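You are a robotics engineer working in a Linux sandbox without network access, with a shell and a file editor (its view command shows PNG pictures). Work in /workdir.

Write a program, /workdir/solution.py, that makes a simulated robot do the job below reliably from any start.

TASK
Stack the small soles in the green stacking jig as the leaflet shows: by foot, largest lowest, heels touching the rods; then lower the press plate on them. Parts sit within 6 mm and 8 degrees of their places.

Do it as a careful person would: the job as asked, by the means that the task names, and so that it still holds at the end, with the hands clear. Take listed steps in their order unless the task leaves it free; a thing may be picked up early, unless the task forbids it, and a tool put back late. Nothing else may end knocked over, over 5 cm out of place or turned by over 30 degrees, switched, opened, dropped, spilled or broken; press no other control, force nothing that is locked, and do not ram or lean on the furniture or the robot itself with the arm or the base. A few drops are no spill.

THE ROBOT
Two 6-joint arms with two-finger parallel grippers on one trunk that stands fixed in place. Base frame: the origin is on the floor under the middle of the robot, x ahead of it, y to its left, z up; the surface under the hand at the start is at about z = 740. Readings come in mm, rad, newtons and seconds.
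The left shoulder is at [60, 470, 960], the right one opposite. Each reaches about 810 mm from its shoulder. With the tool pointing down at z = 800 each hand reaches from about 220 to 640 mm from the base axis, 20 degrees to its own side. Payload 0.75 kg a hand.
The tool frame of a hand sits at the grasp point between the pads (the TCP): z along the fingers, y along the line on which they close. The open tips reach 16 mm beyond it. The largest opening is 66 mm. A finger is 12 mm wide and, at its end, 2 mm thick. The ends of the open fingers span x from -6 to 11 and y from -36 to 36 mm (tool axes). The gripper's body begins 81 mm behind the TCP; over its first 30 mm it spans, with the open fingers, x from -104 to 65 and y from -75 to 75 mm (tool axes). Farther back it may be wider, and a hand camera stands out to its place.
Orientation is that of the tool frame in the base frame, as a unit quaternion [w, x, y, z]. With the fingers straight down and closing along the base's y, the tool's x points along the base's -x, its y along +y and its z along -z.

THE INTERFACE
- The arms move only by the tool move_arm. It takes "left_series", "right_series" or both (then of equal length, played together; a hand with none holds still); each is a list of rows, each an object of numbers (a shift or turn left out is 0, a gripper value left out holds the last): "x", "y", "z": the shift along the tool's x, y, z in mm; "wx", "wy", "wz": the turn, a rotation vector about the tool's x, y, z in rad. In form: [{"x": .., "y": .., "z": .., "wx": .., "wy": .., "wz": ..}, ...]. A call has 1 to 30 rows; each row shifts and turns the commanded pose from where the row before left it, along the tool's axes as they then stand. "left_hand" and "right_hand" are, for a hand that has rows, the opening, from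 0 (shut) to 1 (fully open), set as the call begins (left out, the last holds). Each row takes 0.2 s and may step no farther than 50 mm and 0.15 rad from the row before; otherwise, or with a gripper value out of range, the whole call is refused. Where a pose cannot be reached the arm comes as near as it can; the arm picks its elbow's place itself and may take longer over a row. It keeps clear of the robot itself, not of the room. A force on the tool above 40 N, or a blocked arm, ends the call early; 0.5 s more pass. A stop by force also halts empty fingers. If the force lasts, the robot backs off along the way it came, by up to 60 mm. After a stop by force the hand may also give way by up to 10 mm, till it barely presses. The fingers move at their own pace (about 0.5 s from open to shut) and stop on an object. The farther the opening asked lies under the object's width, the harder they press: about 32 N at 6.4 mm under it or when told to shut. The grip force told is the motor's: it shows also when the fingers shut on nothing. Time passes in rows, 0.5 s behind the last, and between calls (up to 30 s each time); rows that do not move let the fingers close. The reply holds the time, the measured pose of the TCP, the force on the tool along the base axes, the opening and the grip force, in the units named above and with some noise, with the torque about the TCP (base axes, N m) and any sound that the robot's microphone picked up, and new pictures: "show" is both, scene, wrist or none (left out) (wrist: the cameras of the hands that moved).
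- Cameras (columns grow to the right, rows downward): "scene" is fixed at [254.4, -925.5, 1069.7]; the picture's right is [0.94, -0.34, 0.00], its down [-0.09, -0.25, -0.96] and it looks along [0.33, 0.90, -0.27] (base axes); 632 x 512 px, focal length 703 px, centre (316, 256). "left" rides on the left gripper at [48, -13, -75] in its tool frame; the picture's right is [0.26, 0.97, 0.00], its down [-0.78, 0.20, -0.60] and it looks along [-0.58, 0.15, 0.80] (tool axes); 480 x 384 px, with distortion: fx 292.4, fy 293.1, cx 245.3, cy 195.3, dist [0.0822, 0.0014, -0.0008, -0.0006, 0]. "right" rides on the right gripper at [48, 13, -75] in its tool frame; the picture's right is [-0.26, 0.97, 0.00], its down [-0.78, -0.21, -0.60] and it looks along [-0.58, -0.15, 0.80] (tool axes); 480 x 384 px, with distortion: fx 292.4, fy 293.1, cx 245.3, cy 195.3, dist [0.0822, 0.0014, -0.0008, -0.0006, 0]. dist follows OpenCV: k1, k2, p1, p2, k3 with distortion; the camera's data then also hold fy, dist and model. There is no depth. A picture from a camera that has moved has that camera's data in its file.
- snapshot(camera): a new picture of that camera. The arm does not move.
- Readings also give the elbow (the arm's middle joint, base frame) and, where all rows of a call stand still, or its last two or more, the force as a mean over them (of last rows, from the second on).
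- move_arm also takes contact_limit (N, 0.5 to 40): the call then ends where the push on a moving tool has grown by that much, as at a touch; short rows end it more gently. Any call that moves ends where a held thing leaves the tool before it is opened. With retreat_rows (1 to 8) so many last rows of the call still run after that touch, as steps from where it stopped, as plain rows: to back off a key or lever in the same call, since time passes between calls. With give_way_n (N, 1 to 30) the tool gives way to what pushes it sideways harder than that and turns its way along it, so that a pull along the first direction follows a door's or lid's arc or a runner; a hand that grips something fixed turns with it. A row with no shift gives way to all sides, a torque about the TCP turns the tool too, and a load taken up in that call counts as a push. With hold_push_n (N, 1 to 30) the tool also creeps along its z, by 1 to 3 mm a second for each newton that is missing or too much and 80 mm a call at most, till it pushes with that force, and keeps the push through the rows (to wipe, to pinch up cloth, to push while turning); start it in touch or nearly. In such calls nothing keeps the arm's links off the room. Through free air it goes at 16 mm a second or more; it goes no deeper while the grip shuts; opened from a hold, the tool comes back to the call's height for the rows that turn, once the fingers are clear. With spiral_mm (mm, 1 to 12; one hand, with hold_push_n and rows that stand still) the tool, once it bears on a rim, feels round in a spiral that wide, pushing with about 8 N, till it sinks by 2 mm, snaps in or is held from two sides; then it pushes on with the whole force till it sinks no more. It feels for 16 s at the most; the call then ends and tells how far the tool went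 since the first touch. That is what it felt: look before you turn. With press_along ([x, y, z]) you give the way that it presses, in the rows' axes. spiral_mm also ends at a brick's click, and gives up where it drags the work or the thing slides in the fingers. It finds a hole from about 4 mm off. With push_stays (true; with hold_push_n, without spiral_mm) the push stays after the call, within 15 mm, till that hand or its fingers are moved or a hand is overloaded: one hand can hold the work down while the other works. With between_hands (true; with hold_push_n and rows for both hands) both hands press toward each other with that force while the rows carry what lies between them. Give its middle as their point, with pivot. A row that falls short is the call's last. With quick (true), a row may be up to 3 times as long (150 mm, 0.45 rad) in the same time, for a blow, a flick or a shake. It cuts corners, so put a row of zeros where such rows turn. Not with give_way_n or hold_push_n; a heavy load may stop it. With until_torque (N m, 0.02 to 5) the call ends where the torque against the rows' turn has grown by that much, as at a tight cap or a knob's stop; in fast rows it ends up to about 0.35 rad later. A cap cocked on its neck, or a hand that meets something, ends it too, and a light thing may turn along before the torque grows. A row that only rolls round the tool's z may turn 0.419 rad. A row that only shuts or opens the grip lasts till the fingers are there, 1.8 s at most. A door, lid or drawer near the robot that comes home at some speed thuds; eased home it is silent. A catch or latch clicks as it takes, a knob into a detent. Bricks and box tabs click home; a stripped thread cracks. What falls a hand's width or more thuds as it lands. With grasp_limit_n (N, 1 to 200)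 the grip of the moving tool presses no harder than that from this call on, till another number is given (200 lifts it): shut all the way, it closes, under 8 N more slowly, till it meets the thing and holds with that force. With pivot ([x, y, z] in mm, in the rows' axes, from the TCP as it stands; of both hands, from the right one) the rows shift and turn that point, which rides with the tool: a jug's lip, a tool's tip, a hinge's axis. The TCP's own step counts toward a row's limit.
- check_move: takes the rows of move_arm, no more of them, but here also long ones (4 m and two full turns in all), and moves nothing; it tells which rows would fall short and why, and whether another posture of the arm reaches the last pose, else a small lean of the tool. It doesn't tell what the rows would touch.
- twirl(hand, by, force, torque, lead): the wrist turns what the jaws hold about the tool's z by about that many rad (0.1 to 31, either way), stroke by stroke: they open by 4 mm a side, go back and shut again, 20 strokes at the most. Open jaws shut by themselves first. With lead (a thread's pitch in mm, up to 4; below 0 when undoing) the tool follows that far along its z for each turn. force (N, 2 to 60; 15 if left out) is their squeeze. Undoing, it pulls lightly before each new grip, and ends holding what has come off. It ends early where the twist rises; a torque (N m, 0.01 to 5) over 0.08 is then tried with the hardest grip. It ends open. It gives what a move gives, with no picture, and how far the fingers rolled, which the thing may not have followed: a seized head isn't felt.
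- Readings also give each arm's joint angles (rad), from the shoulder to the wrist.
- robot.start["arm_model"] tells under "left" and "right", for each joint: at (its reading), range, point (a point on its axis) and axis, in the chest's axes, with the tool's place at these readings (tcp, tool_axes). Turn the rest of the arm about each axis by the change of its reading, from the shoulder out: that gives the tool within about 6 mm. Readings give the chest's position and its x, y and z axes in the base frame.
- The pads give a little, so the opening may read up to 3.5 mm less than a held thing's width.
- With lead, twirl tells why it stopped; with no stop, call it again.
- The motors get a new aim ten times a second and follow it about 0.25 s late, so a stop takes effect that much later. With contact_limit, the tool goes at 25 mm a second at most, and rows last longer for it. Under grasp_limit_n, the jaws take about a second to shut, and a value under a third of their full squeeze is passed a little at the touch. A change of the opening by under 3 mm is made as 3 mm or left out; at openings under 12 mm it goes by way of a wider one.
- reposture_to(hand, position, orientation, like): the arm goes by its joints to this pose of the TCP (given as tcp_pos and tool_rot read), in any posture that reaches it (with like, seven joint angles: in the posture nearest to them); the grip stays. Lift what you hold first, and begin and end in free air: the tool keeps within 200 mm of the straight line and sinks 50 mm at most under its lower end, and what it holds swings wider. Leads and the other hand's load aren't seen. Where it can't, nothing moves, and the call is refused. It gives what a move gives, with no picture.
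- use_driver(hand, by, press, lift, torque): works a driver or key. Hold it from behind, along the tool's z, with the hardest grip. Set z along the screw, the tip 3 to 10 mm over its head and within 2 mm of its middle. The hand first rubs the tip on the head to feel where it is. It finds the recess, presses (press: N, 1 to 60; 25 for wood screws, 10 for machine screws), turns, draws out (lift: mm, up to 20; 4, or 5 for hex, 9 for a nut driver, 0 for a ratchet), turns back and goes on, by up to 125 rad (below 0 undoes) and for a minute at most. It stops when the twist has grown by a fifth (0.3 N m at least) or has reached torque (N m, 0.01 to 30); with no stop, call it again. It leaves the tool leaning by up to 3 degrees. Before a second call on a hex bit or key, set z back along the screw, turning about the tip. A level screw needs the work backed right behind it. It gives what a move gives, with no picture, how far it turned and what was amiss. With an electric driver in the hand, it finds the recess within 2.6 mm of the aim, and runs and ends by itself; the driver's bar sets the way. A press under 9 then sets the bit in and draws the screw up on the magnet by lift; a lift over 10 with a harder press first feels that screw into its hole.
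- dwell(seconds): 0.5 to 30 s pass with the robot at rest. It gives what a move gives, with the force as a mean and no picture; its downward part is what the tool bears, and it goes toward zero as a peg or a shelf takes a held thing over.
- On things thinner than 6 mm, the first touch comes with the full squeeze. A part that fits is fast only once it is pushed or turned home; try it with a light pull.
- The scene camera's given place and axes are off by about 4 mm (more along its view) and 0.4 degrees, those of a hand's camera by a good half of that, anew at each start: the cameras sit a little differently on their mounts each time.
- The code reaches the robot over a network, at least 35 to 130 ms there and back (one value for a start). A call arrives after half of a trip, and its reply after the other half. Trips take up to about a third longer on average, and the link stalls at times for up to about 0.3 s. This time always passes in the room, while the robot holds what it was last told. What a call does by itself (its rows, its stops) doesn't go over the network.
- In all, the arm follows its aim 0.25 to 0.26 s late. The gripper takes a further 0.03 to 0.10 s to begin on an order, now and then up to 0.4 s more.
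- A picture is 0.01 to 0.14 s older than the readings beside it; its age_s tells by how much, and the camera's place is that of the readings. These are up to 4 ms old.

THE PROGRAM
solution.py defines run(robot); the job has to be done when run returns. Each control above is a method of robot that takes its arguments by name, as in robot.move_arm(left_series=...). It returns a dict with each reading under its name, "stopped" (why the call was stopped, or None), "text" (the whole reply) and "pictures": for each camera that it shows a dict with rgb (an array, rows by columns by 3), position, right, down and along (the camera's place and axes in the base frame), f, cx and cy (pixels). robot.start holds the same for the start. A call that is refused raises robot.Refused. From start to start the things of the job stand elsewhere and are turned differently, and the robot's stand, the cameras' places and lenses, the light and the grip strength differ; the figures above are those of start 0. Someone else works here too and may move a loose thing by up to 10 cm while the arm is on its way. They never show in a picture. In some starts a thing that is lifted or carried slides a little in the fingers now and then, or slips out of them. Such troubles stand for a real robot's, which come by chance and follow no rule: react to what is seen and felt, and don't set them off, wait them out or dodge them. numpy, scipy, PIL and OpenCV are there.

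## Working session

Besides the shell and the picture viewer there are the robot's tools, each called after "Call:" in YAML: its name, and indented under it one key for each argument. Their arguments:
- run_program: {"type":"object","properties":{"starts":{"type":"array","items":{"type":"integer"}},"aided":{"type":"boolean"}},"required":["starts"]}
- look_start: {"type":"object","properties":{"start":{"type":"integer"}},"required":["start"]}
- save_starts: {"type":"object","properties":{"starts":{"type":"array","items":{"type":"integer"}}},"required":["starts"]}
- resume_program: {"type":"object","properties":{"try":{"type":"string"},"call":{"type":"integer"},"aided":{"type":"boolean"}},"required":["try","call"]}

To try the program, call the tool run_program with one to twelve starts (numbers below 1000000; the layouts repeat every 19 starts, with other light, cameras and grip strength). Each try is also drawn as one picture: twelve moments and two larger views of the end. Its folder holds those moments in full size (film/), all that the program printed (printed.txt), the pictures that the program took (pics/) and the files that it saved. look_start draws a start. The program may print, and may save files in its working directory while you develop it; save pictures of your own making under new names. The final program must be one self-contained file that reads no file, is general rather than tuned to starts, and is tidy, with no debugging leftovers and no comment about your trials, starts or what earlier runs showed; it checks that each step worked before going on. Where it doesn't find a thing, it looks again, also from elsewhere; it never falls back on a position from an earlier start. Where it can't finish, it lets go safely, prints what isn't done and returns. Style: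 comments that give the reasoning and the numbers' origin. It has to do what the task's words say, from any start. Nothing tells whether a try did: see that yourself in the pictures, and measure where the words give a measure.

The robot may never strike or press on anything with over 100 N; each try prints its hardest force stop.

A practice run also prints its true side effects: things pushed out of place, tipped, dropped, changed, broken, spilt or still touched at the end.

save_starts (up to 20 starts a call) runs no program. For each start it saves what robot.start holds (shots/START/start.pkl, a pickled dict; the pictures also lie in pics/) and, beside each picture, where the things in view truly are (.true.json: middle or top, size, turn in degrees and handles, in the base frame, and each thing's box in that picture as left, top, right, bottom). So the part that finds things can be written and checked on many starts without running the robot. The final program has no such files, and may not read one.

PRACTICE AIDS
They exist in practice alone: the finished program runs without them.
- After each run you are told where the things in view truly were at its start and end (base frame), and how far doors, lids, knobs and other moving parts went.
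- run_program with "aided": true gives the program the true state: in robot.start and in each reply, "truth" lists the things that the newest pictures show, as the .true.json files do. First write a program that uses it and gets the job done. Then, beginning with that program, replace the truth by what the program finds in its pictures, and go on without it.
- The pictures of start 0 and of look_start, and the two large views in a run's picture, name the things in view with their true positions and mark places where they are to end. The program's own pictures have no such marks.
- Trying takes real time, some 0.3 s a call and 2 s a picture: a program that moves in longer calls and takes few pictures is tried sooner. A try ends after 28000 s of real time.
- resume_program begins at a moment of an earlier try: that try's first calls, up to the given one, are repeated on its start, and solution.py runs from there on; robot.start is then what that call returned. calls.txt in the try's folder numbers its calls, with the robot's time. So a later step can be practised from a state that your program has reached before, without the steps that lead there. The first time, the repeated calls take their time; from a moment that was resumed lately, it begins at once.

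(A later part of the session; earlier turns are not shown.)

```bash
cd /workdir && cat src/c_things.py
```

```text
# ---------------------------------------------------------------- soles and plate

SOLE_HEIGHT = 19.0
RIM = 18.3                    # height at which the rounded rim shows its outer edge
# In the leaflet's order: length, and the dot's log(R/G) and log(B/G) less those of the rubber.
SIZES = {"green": (168.6, (-0.69, -0.25)), "red": (155.4, (0.62, 0.13)),
         "blue": (142.2, (-0.61, 0.50)), "yellow": (129.0, (-0.06, -0.65))}
RUBBER = np.array([0.14, -0.28])
DOT_RADIUS = 12.15
DOWN = np.diag([-1.0, 1, -1])  # fingers down, camera on the -x side, looking toward +x
TIP = 16.0                    # the finger tips' distance beyond the TCP
WIDEST = 66.0


def circle(count):
    angles = 2 * np.pi * np.arange(count) / count
    return np.c_[np.cos(angles), np.sin(angles), np.zeros(count)]


def chroma(image):
    image = image + 4          # keeps the ratios of dark pixels tame
    return np.log(image[..., ::2] / image[..., 1:2])


class Grasp:
    """`tool` is the tool's pose in the thing's frame, `opening` that for taking it and letting go,
    `shut` that while it is held; `cost` ranks a thing's grasps."""

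    def __init__(self, tool, opening, shut, cost):
        self.tool, self.opening, self.shut, self.cost = tool, min(opening, WIDEST), shut, cost


class Sole:
    """A sole's frame: origin under its middle, x toward the toe. `foot` is 1 for left, -1 for right."""

    def __init__(self, colour, foot):
        self.name = f"{colour}-dot {'left' if foot > 0 else 'right'} sole"
        self.colour, self.foot, self.level = colour, foot, list(SIZES).index(colour)
        self.length = SIZES[colour][0]
        # All sizes share one shape; the jig's print is that of a 169 mm sole with 3 mm to spare.
        left = (PRINTED.points - 3 * PRINTED.outward + 0.15 * X) * self.length / 169
        mirror = np.array([1, foot, 1])
        self.outline, self.outward = left * mirror, PRINTED.outward * mirror
        self.half = np.r_[np.abs(left[:, :2]).max(0), SOLE_HEIGHT / 2]
        self.edge = self.outline - 0.25 * self.outward + RIM * Z
        self.mark = np.array([0.154 * self.length, 0, 16.4])
        self.aims, self.guesses = [self.mark], 2
        self.body = np.r_[self.outline[::2] + SOLE_HEIGHT * Z, self.outline[::2] + 9 * Z,
                          0.55 * self.outline[::4] + SOLE_HEIGHT * Z]
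        heel = CubicSpline(np.arange(41), np.roll(left, 20, 0)[:41])(np.linspace(0, 40, 400))
        touch = least_squares(lambda xy: [np.linalg.norm(heel[:, :2] + xy - rod[:2], axis=1).min() - ROD_RADIUS
                                          for rod in RODS[:2]], [self.length / 2 - 84, STACK_Y]).x
        self.goal = flat_pose(touch[0], foot * touch[1], self.level * SOLE_HEIGHT, 0)
        self.pose, self.stacked, self.squash = None, False, 1.0
        self.grasps, self.rolls = list(self.side_grasps()), sorted(range(-15, 16, 3), key=abs)

    def walls(self, x):
        """The y of the left and of the right wall at that x."""
        sides = (self.outline[sign * self.outline[:, 1] > 0] for sign in (1, -1))
        return [np.interp(x, *side[np.argsort(side[:, 0]), :2].T) for side in sides]

    def pinch(self, held, opening):
        """Whether that opening fits a hold. The soft rubber narrows evenly, by about a third;
        the bulge of the ball also sinks into the pads."""
        x = apply(inv(held), 8 * Z)[0]
        upper, lower = self.walls(x)
        self.squash = (opening + 1.3 * (x > 0)) / (upper - lower)
        return 0.55 < self.squash < 1.05

    def side_grasps(self):
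        """Across the sole where its walls are parallel, with the tips 5 mm above the underside.

        That is behind the waist and at the ball; from between them, the squeezed sole slides in the
        fingers. The ball is wide, but so far from the rods that the hand can lean and reach farther.
        """
        for share, rank in ((-0.165, 0), (0.2, 3), (-0.25, 5)):
            x = share * self.length
            upper, lower = self.walls(x)
            width = upper - lower
            # A narrow opening passes close to neighbours and rods, but leaves less room for error.
            for opening in {min(width + spare, WIDEST) for spare in (16, 7) if width + 6 < WIDEST}:
                for lean in np.array([-30, -20, -10, -5, 0, 2.5, 5, 7.5, 10, 15, 20, 25, 30, 35, 40]) * DEG:
                    # Looking toward the heel shows the part that has to meet the rods.
                    for turn, blind in ((np.pi, 0), (0, 3)):
                        rotation = rot(-lean * Y) @ rot(turn * Z) @ DOWN
                        tips = np.array([x + 6 * np.tan(lean) * (x > 0), (upper + lower) / 2, 5 + 6 * abs(np.sin(lean))])
                        yield Grasp(pose(rotation, tips - TIP * rotation[:, 2]), opening, 0.68 * width,
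                                    rank + blind + (width + 16 - opening) / 1.5 + (lean / (14 * DEG)) ** 2)

    @staticmethod
    def contrast(inner, outer):
        return np.clip((inner - outer) @ [1, -0.75, 0], -5, 25)

    def match(self, view, placed, width):
        """Rim and dot. The rim is brighter than its own wall and, where that is hidden, warmer in
        colour than all that can lie behind it, other soles aside."""
        def fall(feature):
            return -gaussian_filter1d(feature, 1.5, axis=1, order=1)

        def rim(rgb):
            return np.maximum(fall(rgb @ (1, -0.5, 0)), 50 * skyline[:, None] * fall(chroma(rgb) @ (1, -0.5)))

        def edges(points, outward, score, least):
            *found, best = view.trace(placed, points * (1, self.squash, 1), unit(outward * (self.squash, 1, 1)), width, score)
            return *found, 2.0 * (best > least)

        camera = apply(inv(placed), view.pose[:3, 3]) / (1, self.squash, 1)
        skyline = ((camera - self.edge) * self.outward).sum(1) < 0
        ring, tint = circle(20), unit(np.array(SIZES[self.colour][1]))
        dot = edges(self.mark + DOT_RADIUS * ring, ring, lambda rgb: fall(chroma(rgb) @ tint), 0.03)
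        return [np.concatenate(both) for both in zip(edges(self.edge, self.outward, rim, 0.8), dot)]


class Plate:
    """The plate's frame: origin under its middle, the holes toward -x as in the jig."""

    THICK, KNOB_RADIUS, KNOB_TOP, KNOB_BOTTOM = 6.0, 15.5, 33.5, 19.5
    KNOB = np.array([4.0, 0, 0])
    HOLES = np.array([[-27.1, y, 0] for y in (73.1, 35, -35, -73.1)])

    def __init__(self):
        self.name = "press plate"
        self.half = np.array([40, 88, self.THICK / 2])
        self.goal = flat_pose(RODS[0, 0] - self.HOLES[0, 0], 0, len(SIZES) * SOLE_HEIGHT, 0)
        self.pose, self.stacked = None, False
        long, short = np.linspace(-80, 80, 27)[:, None], np.linspace(-32, 32, 11)[:, None]
        sides = [(sign * 40.3 * X + long * Y, sign * X + 0 * long) for sign in (1, -1)]
        sides += [(sign * 88.4 * Y + short * X, sign * Y + 0 * short) for sign in (1, -1)]
        self.outline, self.outward = (np.concatenate(part) for part in zip(*sides))
        self.edge, self.mark = self.outline + self.THICK * Z, self.KNOB + (self.KNOB_TOP - 3) * Z
        self.aims, self.guesses = [self.KNOB + z * Z for z in (30, 21, 12)], 6
        face = np.array([[x, y, self.THICK] for x in range(-30, 31, 12) for y in range(-78, 79, 12)])
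        self.body = np.r_[self.edge, face,
                          self.KNOB + self.KNOB_RADIUS * circle(12) + self.KNOB_TOP * Z]
        self.grasps, self.rolls = list(self.knob_grasps()), (0,)

    def pinch(self, _, opening):
        return abs(opening - 2 * self.KNOB_RADIUS) < 6

    def knob_grasps(self):
        """The knob is round, so the fingers may close on it from any side."""
        middle, width = self.KNOB + (self.KNOB_TOP + self.KNOB_BOTTOM) / 2 * Z, 2 * self.KNOB_RADIUS
        for turn in range(0, 360, 15):
            for lean in range(-10, 41, 5):
                rotation = rot(turn * DEG * Z) @ rot(lean * DEG * Y) @ DOWN
                # Leaning away from the camera's side makes it look straight down on the plate.
                yield Grasp(pose(rotation, middle), width + 16, width, ((lean - 15) / 10) ** 2)

    @staticmethod
    def contrast(inner, outer):
        return np.minimum(np.linalg.norm(inner - outer, axis=-1), 50)

    def match(self, view, placed, width):
        """Sides, holes and knob. The metal is brighter or darker than its surroundings as it mirrors."""
        ring, rim = circle(12), circle(24)
        toward = apply(inv(placed), view.pose[:3, 3]) - self.KNOB
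        knob = self.KNOB + self.KNOB_RADIUS * rim
        knob[:, 2] = np.where(rim @ toward > self.KNOB_RADIUS, self.KNOB_BOTTOM + 1, self.KNOB_TOP - 1)
        points = np.concatenate([self.outline] + [hole + 4.7 * ring for hole in self.HOLES]) + self.THICK * Z
        outward = np.concatenate([self.outward] + [ring] * len(self.HOLES))
        *found, step = view.trace(
            placed, np.r_[points, knob], np.r_[outward, rim], width,
            lambda rgb: np.linalg.norm(gaussian_filter1d(rgb, 1.5, axis=1, order=1), axis=2))
        return *found, 2.0 * (step > 2)


def spot_dots(view):
    """Colour and pixel of each blob that has a dot's colour and size and lies on rubber."""
    image = cv2.GaussianBlur(view.image, (0, 0), 1)
    ratios, lit = chroma(image), view.usable & (image.max(2) > 35)
    for colour, (_, tint) in SIZES.items():
        mask = (lit & (np.linalg.norm(ratios - RUBBER - tint, axis=2) < 0.3)).astype(np.uint8)
        _, labels, stats, pixels = cv2.connectedComponentsWithStats(cv2.morphologyEx(mask, cv2.MORPH_CLOSE, np.ones((3, 3))))
        for label in np.flatnonzero(stats[1:, cv2.CC_STAT_AREA] > 40) + 1:
            middle = view.on_plane(pixels[label], 5)[0]
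            area = cv2.contourArea(view.project(middle + DOT_RADIUS * circle(16)).astype(np.float32))
            scale = np.sqrt(stats[label, cv2.CC_STAT_AREA] / max(area, 1))
            if not 0.65 < scale < 2.2:
                continue
            ring = view.project(middle + 1.45 * DOT_RADIUS * max(scale, 1) * circle(24))
            around = np.median(view.sample(ratios, ring[None])[0], axis=0)
            step = np.median(ratios[labels == label], axis=0) - around
            if np.linalg.norm(around - RUBBER) < 0.3 and np.linalg.norm(step - tint) < 0.3:
                yield colour, pixels[label]


def spot_knobs(view):
    """Pixels of the darkest knob-sized discs that lie on something colourless."""
    step, corner = 3.0, np.r_[view.pose[:2, 3] - 450, 28]
    plan = view.from_above(view.image, corner, (900, 900), step)
    radius = step * np.hypot(*np.mgrid[-11:12, -11:12])

    def mean(image, inner, outer):
        kernel = ((radius >= inner) & (radius <= outer)).astype(np.float32)
        return cv2.filter2D(image, -1, kernel / kernel.sum())

    light = np.log(plan.max(2) + 10)
    disc, ring = mean(light, 0, 11), mean(light, 22, 32)
    uneven = np.sqrt(np.maximum(mean(light ** 2, 22, 32) - ring ** 2, 0))
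    score = ring - disc - uneven - 2 * mean(np.linalg.norm(chroma(plan), axis=2), 22, 32)
    score[mean(view.from_above(view.usable.astype(np.float32), corner, (900, 900), step), 0, 20) < 0.9] = -9
    for _ in range(2):
        _, best, _, cell = cv2.minMaxLoc(score)
        if best > -0.3:
            yield view.project(corner + step * np.array([*cell, 0]))
        cv2.circle(score, cell, 12, -9, -1)


# Every heading, level or tilted as when one end or side rests on a board's edge or on another part.
TURNS = np.array([rot(yaw * DEG * Z) @ rot(np.array([roll, pitch, 0]) * DEG) for yaw in range(0, 360, 4)
                  for roll, pitch in ((0, 0), (0, 7), (0, -7), (0, 15), (0, -15), (6, 0), (-6, 0), (14, 0), (-14, 0))])
# Sigmas (3 turns, 3 shifts) of a thing's pose: newly spotted; seen before; seen before and now only
# in part; and in the hand, where the pads fix its roll and its place between them.
SPOTTED = (0.15, 0.15, 0.2, 15, 15, 12)
SEEN_BEFORE = (0.03, 0.03, 0.06, 4, 4, 2)
CLOSE_UP = (0.008, 0.008, 0.06, 4, 4, 0.5)
IN_HAND = (0.015, 0.09, 0.04, 6, 0.8, 4)


def lies_plausibly(thing, placed, view):
    """On the table and before the leaflet, which shows the parts too; and not seen edge on,
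    as any straight line would fit then."""
    x, y = placed[:2, 3]
    return (tilt_of(placed) < 35 * DEG and apply(placed, thing.outline)[:, 2].min() > TABLE - 7
            and x > TABLE_FRONT - 20 and (x < LEAFLET_FOOT + 30 or abs(y) > LEAFLET_HALF)
            and unit(view.pose[:3, 3] - placed[:3, 3]) @ placed[:3, 2] > 0.3)


def search(thing, view, pixel):
    """The best fit of a thing whose mark (dot or knob) shows at that pixel."""
    image = cv2.GaussianBlur(view.image, (0, 0), 1.2)
    placements, scores = [], []
    for aim in thing.aims:
        sides = [(thing.edge - aim + out * thing.outward)[::3] @ TURNS.transpose(0, 2, 1) for out in (-4, 4)]
        # It lies on the table or a board or, over the jig, on up to four soles.
        for height in (-10, 0, 19, 38, 57, 76, 98):
            at = view.on_plane(pixel, height + aim[2])[0]
            if height < 20 or np.all(np.abs(at[:2]) < JIG_HALF + 40):
                inner, outer = (view.project(side + at) for side in sides)
                contrast = thing.contrast(view.sample(image, inner), view.sample(image, outer))
                scores.append((contrast * view.sees(inner) * view.sees(outer)).sum(1))
                placements.append((aim, at))
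    scores, fits = np.array(scores) * (0.9 + 0.1 * (TURNS[:, 2, 2] == 1)), []
    for _ in range(thing.guesses):
        which, turn = np.unravel_index(scores.argmax(), scores.shape)
        aim, at = placements[which]
        fits.append(Fit(thing.match, [view], pose(TURNS[turn], at - TURNS[turn] @ aim), SPOTTED, (7, 5, 3, 2, 2)))
        same = [np.array_equal(aim, other) for other, _ in placements]
        scores[np.ix_(same, TURNS[:, :, 0] @ TURNS[turn, :, 0] > 0.9)] = -np.inf
    return levelled(thing, view, max(fits, key=lambda fit: fit.score * lies_plausibly(thing, fit.pose, view)))


def refit(thing, view, start, spread, gain=1.15):
    """Near the expected pose by preference: in a stack the edges of the sole below lie only a
    few mm off and are often the stronger ones."""
    near, wide = (Fit(thing.match, [view], start, spread, widths) for widths in ((2.5, 2, 2), (9, 6, 3, 2, 2)))
    return wide if wide.score > gain * near.score else near


def levelled(thing, view, fit):
    """Most things lie level, and one picture tells a tilt poorly, so a level pose is preferred."""
    top = apply(fit.pose, thing.mark[2] * Z)
    start = flat_pose(*top - thing.mark[2] * Z, yaw_of(fit.pose))
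    level = refit(thing, view, start, (1e-3, 1e-3, 0.06, 4, 4, 3))
    return level if level.score > 0.9 * fit.score else fit


def find_in_hand(thing, view, held, opening):
    """A thing can slide and turn between the pads, in their plane; if it has, the search is widened."""
    def fit_from(start):
        for _ in range(2):
            thing.pinch(start, opening)
            fit = refit(thing, view, view.tool @ start, IN_HAND, gain=1.3)
            start = inv(view.tool) @ fit.pose
        return fit

    best = fit_from(held)
    if best.share < 0.9:
        along = unit(np.cross(Y, held[:3, 2]))
        starts = [pose(rot(turn * DEG * Y)) @ shifted(held, slide * along + sink * held[:3, 2])
                  for slide in range(-35, 36, 5) for sink in (3, -1, -5) for turn in range(-36, 37, 6)]
        scores = []
        for start in starts:
            thing.pinch(start, opening)
            scores.append(thing.match(view, view.tool @ start, 2.5)[3].sum())
        slid = max((fit_from(starts[k]) for k in np.argsort(scores)[-8:]), key=lambda fit: fit.score)
        if slid.score > 1.3 * best.score:
            return slid
    return best
```

```bash
cd /workdir && cat src/d_arm.py src/e_plan.py
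```

```text
# ---------------------------------------------------------------- arms

# Link lengths, shoulder places and joint ranges (less a margin) from robot.start["arm_model"].
UPPER_ARM, FOREARM, HAND = 305.9, 300.0, 199.7
ELBOW_OFFSET = 0.196          # the elbow's reading when the arm is straight
JOINT_LOW = np.array([-2.9, -1.6, 0, -2.9, 0.3, -2.97])
JOINT_HIGH = np.array([2.9, 1.19, 2.8, 2.9, 2.13, 2.97])
REACH = 593.0                 # shoulder to wrist; a straight arm (606) cannot be steered
WRIST_TO_TOOL = np.array([[0.0, 0, 1], [0, 1, 0], [-1, 0, 0]])
ROW_KEYS = ("x", "y", "z", "wx", "wy", "wz")
# The angle by which friction holds an unloaded joint back, measured by moving each to and fro.
FRICTION = np.array([2.4, 2.2, 5, 1.6, 4, 2.5]) * 1e-3
# Sigmas of what the calibration finds: the base's turn and shift, the offsets of joints 2 to 6,
# and the camera's tilt and shift on its mount (the task gives 2 to 6 degrees and about 2 mm).
ERROR_SPREAD = np.array([0.6 * DEG, 0.6 * DEG, 6 * DEG, 30, 30, 5] + [0.7 * DEG] * 2 + [3 * DEG] * 3
                        + [0.25 * DEG] * 2 + [2.0] * 3)
CLOSE = 12.0                  # the leeway of a short move, which in free air misses by 8 mm at the most


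class Trouble(Exception):
    """A step went wrong; the robot looks again and goes on from what it finds."""


class Arm:
    """One arm. Poses are true ones in the jig's frame unless they are called read or command."""

    def __init__(self, robot, side):
        self.robot, self.side = robot, side
        self.sign = 1 if side == "left" else -1
        self.shoulder = np.array([60.0, 470 * self.sign, 960])
        self.reply = robot.start
        self.restart()
        model = robot.start["arm_model"][side]
        at_start = pose(nearest_rotation(np.transpose(model["tool_axes"])), self.command[:3, 3])
        self.lens = View(robot.start["pictures"][side])
        self.mount = inv(at_start) @ self.lens.read
        self.lens.pose = np.eye(4)
        self.lens.hide_fingers(inv(self.mount), WIDEST)
        self.base = np.eye(4)
        self.errors = np.zeros(len(ERROR_SPREAD))
        self.sightings = []

    # -- kinematics, in the base frame and with the right arm's signs for both

    def forward(self, q):
        turret = rot(q[0] * Z)
        forearm = turret @ rot((q[1] + q[2] - np.pi / 2) * Y)
        hand = forearm @ rot(q[3] * X) @ rot(q[4] * Y) @ rot(q[5] * X)
        upper = turret @ rot((q[1] + ELBOW_OFFSET) * Y)
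        return pose(hand @ WRIST_TO_TOOL,
                    self.shoulder + UPPER_ARM * upper[:, 2] + FOREARM * forearm[:, 0] + HAND * hand[:, 0])

    def inverse(self, tools):
        """Joint angles (elbow up) for one pose or many; out of reach, the elbow is straight."""
        wrist = tools[..., :3, 3] - HAND * tools[..., :3, 2] - self.shoulder
        stretch = np.linalg.norm(wrist, axis=-1)
        bend = np.arccos(np.clip((stretch ** 2 - UPPER_ARM ** 2 - FOREARM ** 2) / (2 * UPPER_ARM * FOREARM), -1, 1))
        lift = np.arcsin(wrist[..., 2] / stretch) + np.arctan2(FOREARM * np.sin(bend), UPPER_ARM + FOREARM * np.cos(bend))
        heading, dip = np.arctan2(wrist[..., 1], wrist[..., 0]), bend - lift
        along = np.stack([np.cos(heading) * np.cos(dip), np.sin(heading) * np.cos(dip), -np.sin(dip)], -1)
        aside = np.stack([-np.sin(heading), np.cos(heading), 0 * dip], -1)
        m = np.stack([along, aside, np.cross(along, aside)], -2) @ tools[..., :3, :3] @ WRIST_TO_TOOL.T
        return np.stack([heading, np.pi / 2 - lift - ELBOW_OFFSET, bend + ELBOW_OFFSET,
                         np.arctan2(m[..., 1, 0], -m[..., 2, 0]), np.arccos(np.clip(m[..., 0, 0], -1, 1)),
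                         np.arctan2(m[..., 0, 1], m[..., 0, 2])], -1)

    # -- calibration

    def base_pose(self, errors):
        about = pose(position=self.shoulder)
        return self.base @ about @ twist(errors[:6]) @ inv(about)

    def true_pose(self, q, errors):
        return self.base_pose(errors) @ self.forward(q + np.r_[0, errors[6:11]])

    def camera_mount(self, errors):
        return twist(np.r_[errors[11:13], 0, errors[13:]]) @ self.mount

    def calibrate(self, view, camera, information):
        """Adds one measured camera pose and refits the arm's errors to all of them."""
        # The model itself is good to about 0.3 mm and 0.05 degrees; no view may count for more.
        floor = np.diag([0.05 * DEG] * 3 + [0.3] * 3) ** 2
        covariance = np.linalg.inv(information + np.diag([1.0] * 3 + [1e-6] * 3)) + floor
        self.sightings.append((view.joints, inv(camera), np.linalg.cholesky(np.linalg.inv(covariance)).T))

        def misses(scaled):
            errors = scaled * ERROR_SPREAD
            mount = self.camera_mount(errors)
            return np.concatenate([scaled] + [weight @ untwist(seen @ self.true_pose(q, errors) @ mount)
                                              for q, seen, weight in self.sightings])

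        best = least_squares(misses, self.errors / ERROR_SPREAD, loss="soft_l1", f_scale=2, max_nfev=8)
        self.errors = best.x * ERROR_SPREAD
        self.place(view)

    # -- reach

    def joints_for(self, tools):
        """The readings at which the tool truly is at these poses."""
        return self.inverse(inv(self.base_pose(self.errors)) @ tools) - np.r_[0, self.errors[6:11]]

    def to_shoulder(self, tools):
        return apply(self.base_pose(self.errors), self.shoulder) - tools[..., :3, 3] + HAND * tools[..., :3, 2]

    def stretch(self, tools):
        """The wrist's distance from the shoulder: the true one or the read one, whichever is more."""
        bend = np.maximum(self.joints_for(tools)[..., 2] - ELBOW_OFFSET, 0)
        return np.maximum(np.linalg.norm(self.to_shoulder(tools), axis=-1),
                          np.sqrt(UPPER_ARM ** 2 + FOREARM ** 2 + 2 * UPPER_ARM * FOREARM * np.cos(bend)))

    def reaches(self, tools, slack=0):
        q, give = self.joints_for(tools), 0.005 * slack
        return (self.stretch(tools) <= REACH + slack) & np.all((q > JOINT_LOW - give) & (q < JOINT_HIGH + give), -1)

    def leaned(self, tool):
        """The pose, leant about its TCP toward the shoulder as far as it takes to reach it."""
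        for _ in range(40):
            if self.stretch(tool) <= REACH + 3:
                break
            axis = unit(np.cross(self.to_shoulder(tool), tool[:3, 2]))
            tool = pose(rot(0.7 * DEG * axis) @ tool[:3, :3], tool[:3, 3])
        return tool

    # -- readings

    def read(self):
        w, *xyz = self.reply[self.side + "_tool_rot"]
        turn = 2 * np.arctan2(np.linalg.norm(xyz), w) * unit(np.array(xyz))
        return pose(rot(turn), self.reply[self.side + "_tcp_pos"])

    def tool(self):
        return self.true_pose(self.inverse(self.read()), self.errors)

    def opening(self):
        return self.reply[self.side + "_opening"]

    def place(self, view):
        view.tool = self.true_pose(view.joints, self.errors)
        view.pose = view.tool @ self.camera_mount(self.errors)

    def view_of(self, picture):
        view = View(picture)
        view.joints = self.inverse(view.read @ inv(self.mount))
        self.place(view)
        view.hide_fingers(view.tool, self.opening())
        return view

    def look(self):
        return self.view_of(self.robot.snapshot(camera=self.side)["pictures"][self.side])

    # -- motion

    def restart(self):
        """Rows are relative, and where the robot's own aim lies after a stop is not told.

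        So the command is counted from the reading, and `trim` learns the difference again.
        """
        self.command, self.heading = self.read(), np.zeros(6)
        self.trim = self.command @ inv(self.led(self.inverse(self.command)))

    def led(self, q):
        """The pose to command so that the joints come to rest at q, moving the way they do.

        Shoulder and elbow sag by 43 and 28 mrad per metre of lever, and their friction grows by
        about half of that. A tenth of the friction is left out, so as not to overshoot.
        """
        forearm = FOREARM * np.sin(q[1] + q[2])
        sag = np.array([0, 43e-6 * (1.1 * UPPER_ARM * np.sin(q[1] + ELBOW_OFFSET) + forearm), 28e-6 * forearm, 0, 0, 0])
        return self.forward(q - sag + 0.9 * self.heading * (FRICTION + (0, 0.55, 0.4, 0, 0, 0) * np.abs(sag)))

    def steps(self, start, end, pace):
        """Poses from start to end. The wrist, whose reach is a ball, keeps to a straight line
        over the table and the TCP's height changes evenly; the joints choose the way round."""
        qa, qb = self.joints_for(start), self.joints_for(end)
        wrists = [p[:3, 3] - HAND * p[:3, 2] for p in (start, end)]
        turn = max(abs(qb[5] - qb[0] - qa[5] + qa[0]), np.linalg.norm(rotvec(inv(start) @ end)))
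        count = int(max(np.linalg.norm(end[:3, 3] - start[:3, 3]), 280 * turn) / pace) + 1
        poses = []
        for t in np.arange(1, count) / count:
            rotation = self.true_pose(qa + t * (qb - qa), self.errors)[:3, :3]
            position = (1 - t) * wrists[0] + t * wrists[1] + HAND * rotation[:, 2]
            position[2] = (1 - t) * start[2, 3] + t * end[2, 3]
            poses.append(self.leaned(pose(rotation, position)))
        return poses + [end]

    def play(self, commands, **options):
        """Plays commanded poses, each in one row if a row may be that long."""
        poses = [self.command]
        for command in commands:
            start, row = poses[-1], untwist(inv(poses[-1]) @ command)
            count = int(max(np.linalg.norm(row[:3]) / 0.148, np.linalg.norm(row[3:]) / 49)) + 1
            poses += [start @ twist(row * k / count) for k in range(1, count)] + [command]
        for first in range(0, len(poses) - 1, 30):
            part = poses[first:first + 31]
            rows = [dict(zip(ROW_KEYS, map(float, np.roll(untwist(inv(a) @ b), 3)))) for a, b in zip(part, part[1:])]
            try:
                self.reply = self.robot.move_arm(**{self.side + "_series": rows}, **options)
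            except self.robot.Refused as refusal:
                raise Trouble(f"the {self.side} arm's move was refused: {refusal}") from refusal
            self.command = part[-1]
            if self.reply["stopped"]:
                self.restart()
                raise Trouble(f"the {self.side} arm stopped: {self.reply['stopped']}")

    def move(self, *targets, pace=30, leeway=25, learn=True):
        """Moves through the targets, `pace` mm a row, and has to end within `leeway` mm of the last.

        In free air, what is still missing then goes into the trim for the moves that follow.
        """
        at, joints, commands = self.tool(), self.inverse(self.read()), []
        for target in targets:
            for at in self.steps(at, target, pace):
                q = self.joints_for(at)
                turning = np.abs(q - joints) > 0.0015
                self.heading = np.where(turning, np.sign(q - joints), self.heading)
                joints = np.where(turning, q, joints)
                commands.append(self.trim @ self.led(q))
        self.play(commands + commands[-1:])
        miss = untwist(inv(self.read()) @ self.forward(q))
        if np.linalg.norm(miss[3:]) > leeway:
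            raise Trouble(f"the {self.side} arm did not get where it was sent")
        if learn:
            self.trim = self.trim @ self.read() @ twist(0.8 * miss) @ inv(self.read())

    def miss(self, target):
        """How far points 40 mm before and behind the TCP are from their target; height counts half."""
        points = np.array([[40.0, 0, 10], [-40, 0, 10]])
        return np.linalg.norm((apply(self.tool(), points) - apply(target, points)) * [1, 1, 0.5], axis=1).max()

    def descend(self, targets):
        """A joint that turns back sticks at first, which throws the hand aside by up to 4 mm. So an
        exact place is reached from well above, in short moves of which each corrects the one before."""
        for target in targets:
            self.move(target, pace=5, leeway=CLOSE)

    def grip(self, opening):
        # Six rows and the half second after them cover the fingers' delay and their travel.
        self.play([self.command] * 6, **{self.side + "_hand": float(opening / WIDEST)})


# ---------------------------------------------------------------- planning

# Obstacles are clouds of points. The jig: the rods' skins and the base's upper edge.
JIG_BODY = np.concatenate(
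    [rod + ROD_RADIUS * circle(6) + z * Z for rod in RODS for z in np.linspace(2, ROD_TOP, 13)]
    + [[[x, y, 0] for x in np.linspace(-1, 1, 15) * JIG_HALF[0] for y in (-JIG_HALF[1], JIG_HALF[1])],
       [[x, y, 0] for x in (-JIG_HALF[0], JIG_HALF[0]) for y in np.linspace(-1, 1, 15) * JIG_HALF[1]]])
# The leaflet stands 30 mm behind the jig and leans back by half its height.
LEAFLET = np.array([[LEAFLET_FOOT + up / 2, y, TABLE + up] for up in range(10, 271, 20)
                    for y in range(-LEAFLET_HALF, LEAFLET_HALF + 1, 20)])
FLOOR = 2.0                   # nothing that is not modelled (boards, the plate's block) is higher
# Where a part is put down to change hands or grip: on the table between the jig and the robot.
SHELF = np.array([[TABLE_FRONT + 13, -165], [-JIG_HALF[0] - 11, 165]])
RETREAT = np.array([[3.0, 0, 15], [8, 0, 35], [8, 0, 60]])   # the hand's way up from a stack, off the rods
RELAYS = [flat_pose(x, y, TABLE, yaw * DEG) for x in (-192, -174, -156) for y in range(-75, 76, 15)
          for yaw in range(0, 360, 15)]


def box_distance(*beyond):
    """Distance to a box from how far a point lies beyond each pair of its faces; below 0 inside."""
    beyond = np.stack(beyond)
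    return np.linalg.norm(np.maximum(beyond, 0), axis=0) + np.minimum(beyond.max(0), 0)


def in_frames(frames, points):
    return (points - frames[..., None, :3, 3]) @ frames[..., :3, :3]


def hand_clearance(arm, tools, opening, obstacles):
    """The least distance from the hand to the obstacle points, for each pose. The hand's shape
    is the task's figures, refined from pictures that one hand took of the other."""
    tcps = np.reshape(tools, (-1, 4, 4))[:, :3, 3]
    near = np.all((obstacles > tcps.min(0) - (200, 200, 50)) & (obstacles < tcps.max(0) + 200), axis=1)
    x, y, z = np.moveaxis(in_frames(tools, np.r_[obstacles[near], [1e4 * Z]]).astype(np.float32), -1, 0)
    flare, wide = np.clip((TIP - z) / 61, 0, 1), np.abs(y)
    half = 1 + 11 * flare
    fingers = box_distance(np.abs(x) - 6 - 20 * flare, np.abs(wide - np.reshape(opening, (-1, 1)) / 2 - half) - half,
                           np.abs(z + 30) - 46)
    rails = box_distance(np.abs(x + 1.5) - 23.5, wide - 76, np.abs(z + 90) - 15)
    body = box_distance(np.abs(x + 15) - 55, wide - 45, np.abs(z + 180) - 72)
    camera = box_distance(np.abs(x - 44) - 22, np.abs(y + 13 * arm.sign) - 14, np.abs(z + 90) - 22)
    # The housing opposite the camera is tilted by 25 degrees.
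    across, out = 0.906 * (x + 82.5) - 0.423 * (z + 104.6), 0.423 * (x + 82.5) + 0.906 * (z + 104.6)
    housing = box_distance(np.abs(across) - 23, wide - 24, np.abs(out + 20) - 22)
    return np.minimum.reduce([fingers, rails, body, camera, housing]).min(-1)


def load_clearance(thing, poses, obstacles):
    local = np.abs(in_frames(poses, obstacles) - thing.half * Z) - thing.half
    lowest = (poses[:, None, 2, :3] * thing.outline).sum(-1).min(1) + poses[:, 2, 3]
    return np.minimum(box_distance(*np.moveaxis(local, -1, 0)).min(-1), lowest - FLOOR)


def route(arm, start, goal, obstacles, load=None, held=None):
    """Waypoints from start to goal: up, across and down, as low as there is room.

    A load that slips then has little way to fall. `held` is the load's pose in the tool's frame.
    """
    travel = goal[:3, 3] - start[:3, 3]
    aside = unit(np.cross(Z, travel))
    low = max(start[2, 3], goal[2, 3], 60)
    options = [(rise, swerve) for rise in (0, 15, 35, 60, 90, 130, 170) for swerve in (0, 70, -70, 140, -140, 200, -200)]
    best = (-np.inf, None)
    for rise, swerve in sorted(options, key=lambda option: 4 * option[0] + abs(option[1]) * (1 if load else 9)):
        stops = [arm.leaned(shifted(end, (low + rise - end[2, 3]) * Z)) for end in (start, goal)]
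        if swerve:
            between = arm.steps(*stops, 20)
            stops.insert(1, arm.leaned(shifted(between[(len(between) - 1) // 2], swerve * aside)))
        tools = np.array(stops[:1] + [tool for a, b in zip(stops, stops[1:]) for tool in arm.steps(a, b, 15)])
        if not arm.reaches(tools, slack=5).all():
            continue
        room = hand_clearance(arm, tools, arm.opening(), obstacles).min()
        if load:
            carried = tools @ held
            room = min(room, load_clearance(load, carried, obstacles).min())
            # Should it slip, it has to land on the table.
            if carried[:, 0, 3].min() < min(TABLE_FRONT + 35, carried[[0, -1], 0, 3].min() - 5):
                room = min(room, 6)
        # A long move is followed within some 8 mm, and the arm hangs 11 mm lower on its way up.
        if room >= 14:
            return stops + [goal]
        best = max(best, (room, stops + [goal]), key=lambda found: found[0])
    if best[0] < 5:
        raise Trouble(f"the {arm.side} arm has no free way")
    return best[1]


def viewpoint(arm, points, distance, obstacles, avoid, slant):
    """The tool pose that shows these points best; it differs from those at the joint angles in `avoid`."""
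    middle, mount = points.mean(0), arm.camera_mount(arm.errors)
    axis = unit(np.cross(Z, apply(arm.base, arm.shoulder) - middle))
    tools = []
    for lean in (0, 12, 24, 36):
        for yaw in range(0, 360, 20):
            rotation = rot(lean * DEG * axis) @ rot(yaw * DEG * Z) @ DOWN
            # The free part of the picture: ahead of the fingers and between them.
            for ahead in (0.18, 0.35, 0.6):
                ray = rotation @ unit(np.array([-ahead, -mount[1, 3] / distance, 1]))
                tools.append(pose(rotation, middle - distance * ray - rotation @ mount[:3, 3]))
    tools = np.array(tools)
    tools = tools[arm.reaches(tools) & (tools[:, 2, 3] > 50)]
    if len(tools):
        tools = tools[hand_clearance(arm, tools, WIDEST, obstacles) > 25]
    if not len(tools):
        raise Trouble(f"the {arm.side} arm finds no place to look from")
    cameras, joints = tools @ mount, arm.joints_for(tools)
    seen = arm.lens.sees(arm.lens.project(in_frames(cameras, points))).mean(1)
    slants = np.arccos(unit(cameras[:, :3, 3] - middle)[:, 2]) / DEG
    cost = -100 * seen + ((slants - slant) / 9) ** 2 + 4 * np.abs(joints - arm.joints_for(arm.tool())).max(1)
    for earlier in avoid:
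        cost += 40 * np.exp(-np.sum(((joints - earlier) / (0.3, 0.3, 0.6, 0.3, 0.3, 1)) ** 2, axis=1))
    return tools[cost.argmin()]


def rolled(thing, spot, roll):
    """The thing at that spot, rolled about its length so that it stands on one edge."""
    middle = pose(position=thing.half * Z)
    return shifted(spot, 0.85 * thing.half[1] * abs(np.sin(roll)) * Z) @ middle @ pose(rot(roll * X)) @ inv(middle)


def rate(arm, thing, grasps, spot, obstacles=None):
    """For each grasp, the cost of having the thing at that spot, and the roll that this takes.

    A sole can only be leant freely about the line on which the fingers close. Where that does not
    bring it within reach, the hand also rolls a little, and the sole drops flat as it is let go.
    """
    in_hand = np.array([grasp.tool for grasp in grasps])
    costs, rolls, tools = np.full(len(grasps), np.inf), np.zeros(len(grasps)), spot @ in_hand
    for roll in thing.rolls:
        trial = rolled(thing, spot, roll * DEG) @ in_hand
        cost = (roll / 1.5) ** 2 + np.maximum((arm.stretch(trial) - 575) / 10, 0) ** 2
        better = arm.reaches(trial) & (cost < costs)
        costs[better], rolls[better], tools[better] = cost[better], roll * DEG, trial[better]
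    live = np.flatnonzero(np.isfinite(costs))
    if obstacles is not None and len(live):
        beside = obstacles[apply(inv(spot), obstacles)[:, 2] > 4]
        # Open, the fingers pass outside the rods; shut on a sole, they are in line with them.
        wide, shut = np.transpose([(grasps[k].opening, grasps[k].shut) for k in live])
        ways = [(shut, (-3, 0, 0)), (wide, (-3, 0, 0))] + [(wide, shift) for shift in RETREAT]
        room = np.min([hand_clearance(arm, pose(position=shift) @ tools[live], opening, beside)
                       for opening, shift in ways], axis=0)
        costs[live] += np.where(room > 0.5, np.maximum(8 - room, 0) ** 2 / 3, np.inf)
    return costs, rolls


def free_spots(thing, obstacles, vacated):
    """Where the thing can be put down, each with a cost for crowding."""
    def on_shelf(spot):
        outline = apply(spot, thing.outline)[:, :2]
        return np.all((outline >= SHELF[0]) & (outline <= SHELF[1]))

    for spot in vacated + list(filter(on_shelf, RELAYS)):
        room = box_distance(*(np.abs(apply(inv(spot), obstacles)) - thing.half).T[:2]).min()
        if room > 8:
            yield spot, max(25 - room, 0) / 4 + np.clip(np.abs(apply(spot, thing.outline)[:, 1]).max() - 110, 0, 55) / 6


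def plan(thing, arms, obstacles, vacated, aside):
    """The next carry for a thing: arm, grasp, roll at the pick, and where to put it.

    Straight to its place if one grasp serves for both ends; else to the table, turned so that the
    better arm can take it on from there. With `aside` it is only cleared out of the way.
    """
    own = np.array([grasp.cost for grasp in thing.grasps])
    picks = {arm: rate(arm, thing, thing.grasps, thing.pose, obstacles) for arm in arms}
    first = {arm: own + picks[arm][0] for arm in arms}
    last = {arm: own + rate(arm, thing, thing.grasps, thing.goal, obstacles)[0] for arm in arms}

    def cheapest(costs):
        arm = min(arms, key=lambda arm: costs[arm].min())
        return costs[arm].min(), arm, costs[arm].argmin()

    def by_way_of(spot, near):
        there = {arm: rate(arm, thing, thing.grasps, spot, near)[0] for arm in arms}
        cost, arm, index = cheapest({arm: first[arm] + there[arm] for arm in arms})
        onward = cheapest({arm: last[arm] + there[arm] for arm in arms})[0]
        # What is only cleared away had better not fill the shelf.
        return cost + (30 * (abs(spot[1, 3]) < SHELF[1, 1]) if aside else min(onward, 200)), arm, index

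    best = (*cheapest({arm: first[arm] + last[arm] - own for arm in arms}), thing.goal)
    if aside or best[0] > 15:
        # Reach alone is quick to judge; only the most promising spots are checked for room.
        spots = sorted(free_spots(thing, obstacles, vacated), key=lambda found: by_way_of(found[0], None)[0] + found[1])
        options = [] if aside else [best]
        for spot, crowding in spots[:8]:
            cost, arm, index = by_way_of(spot, obstacles)
            options.append((cost + crowding + 12, arm, index, spot))
        best = min(options, key=lambda option: option[0], default=(np.inf,) * 4)
    cost, arm, index, spot = best
    return (arm, thing.grasps[index], picks[arm][1][index], spot) if np.isfinite(cost) else None
```

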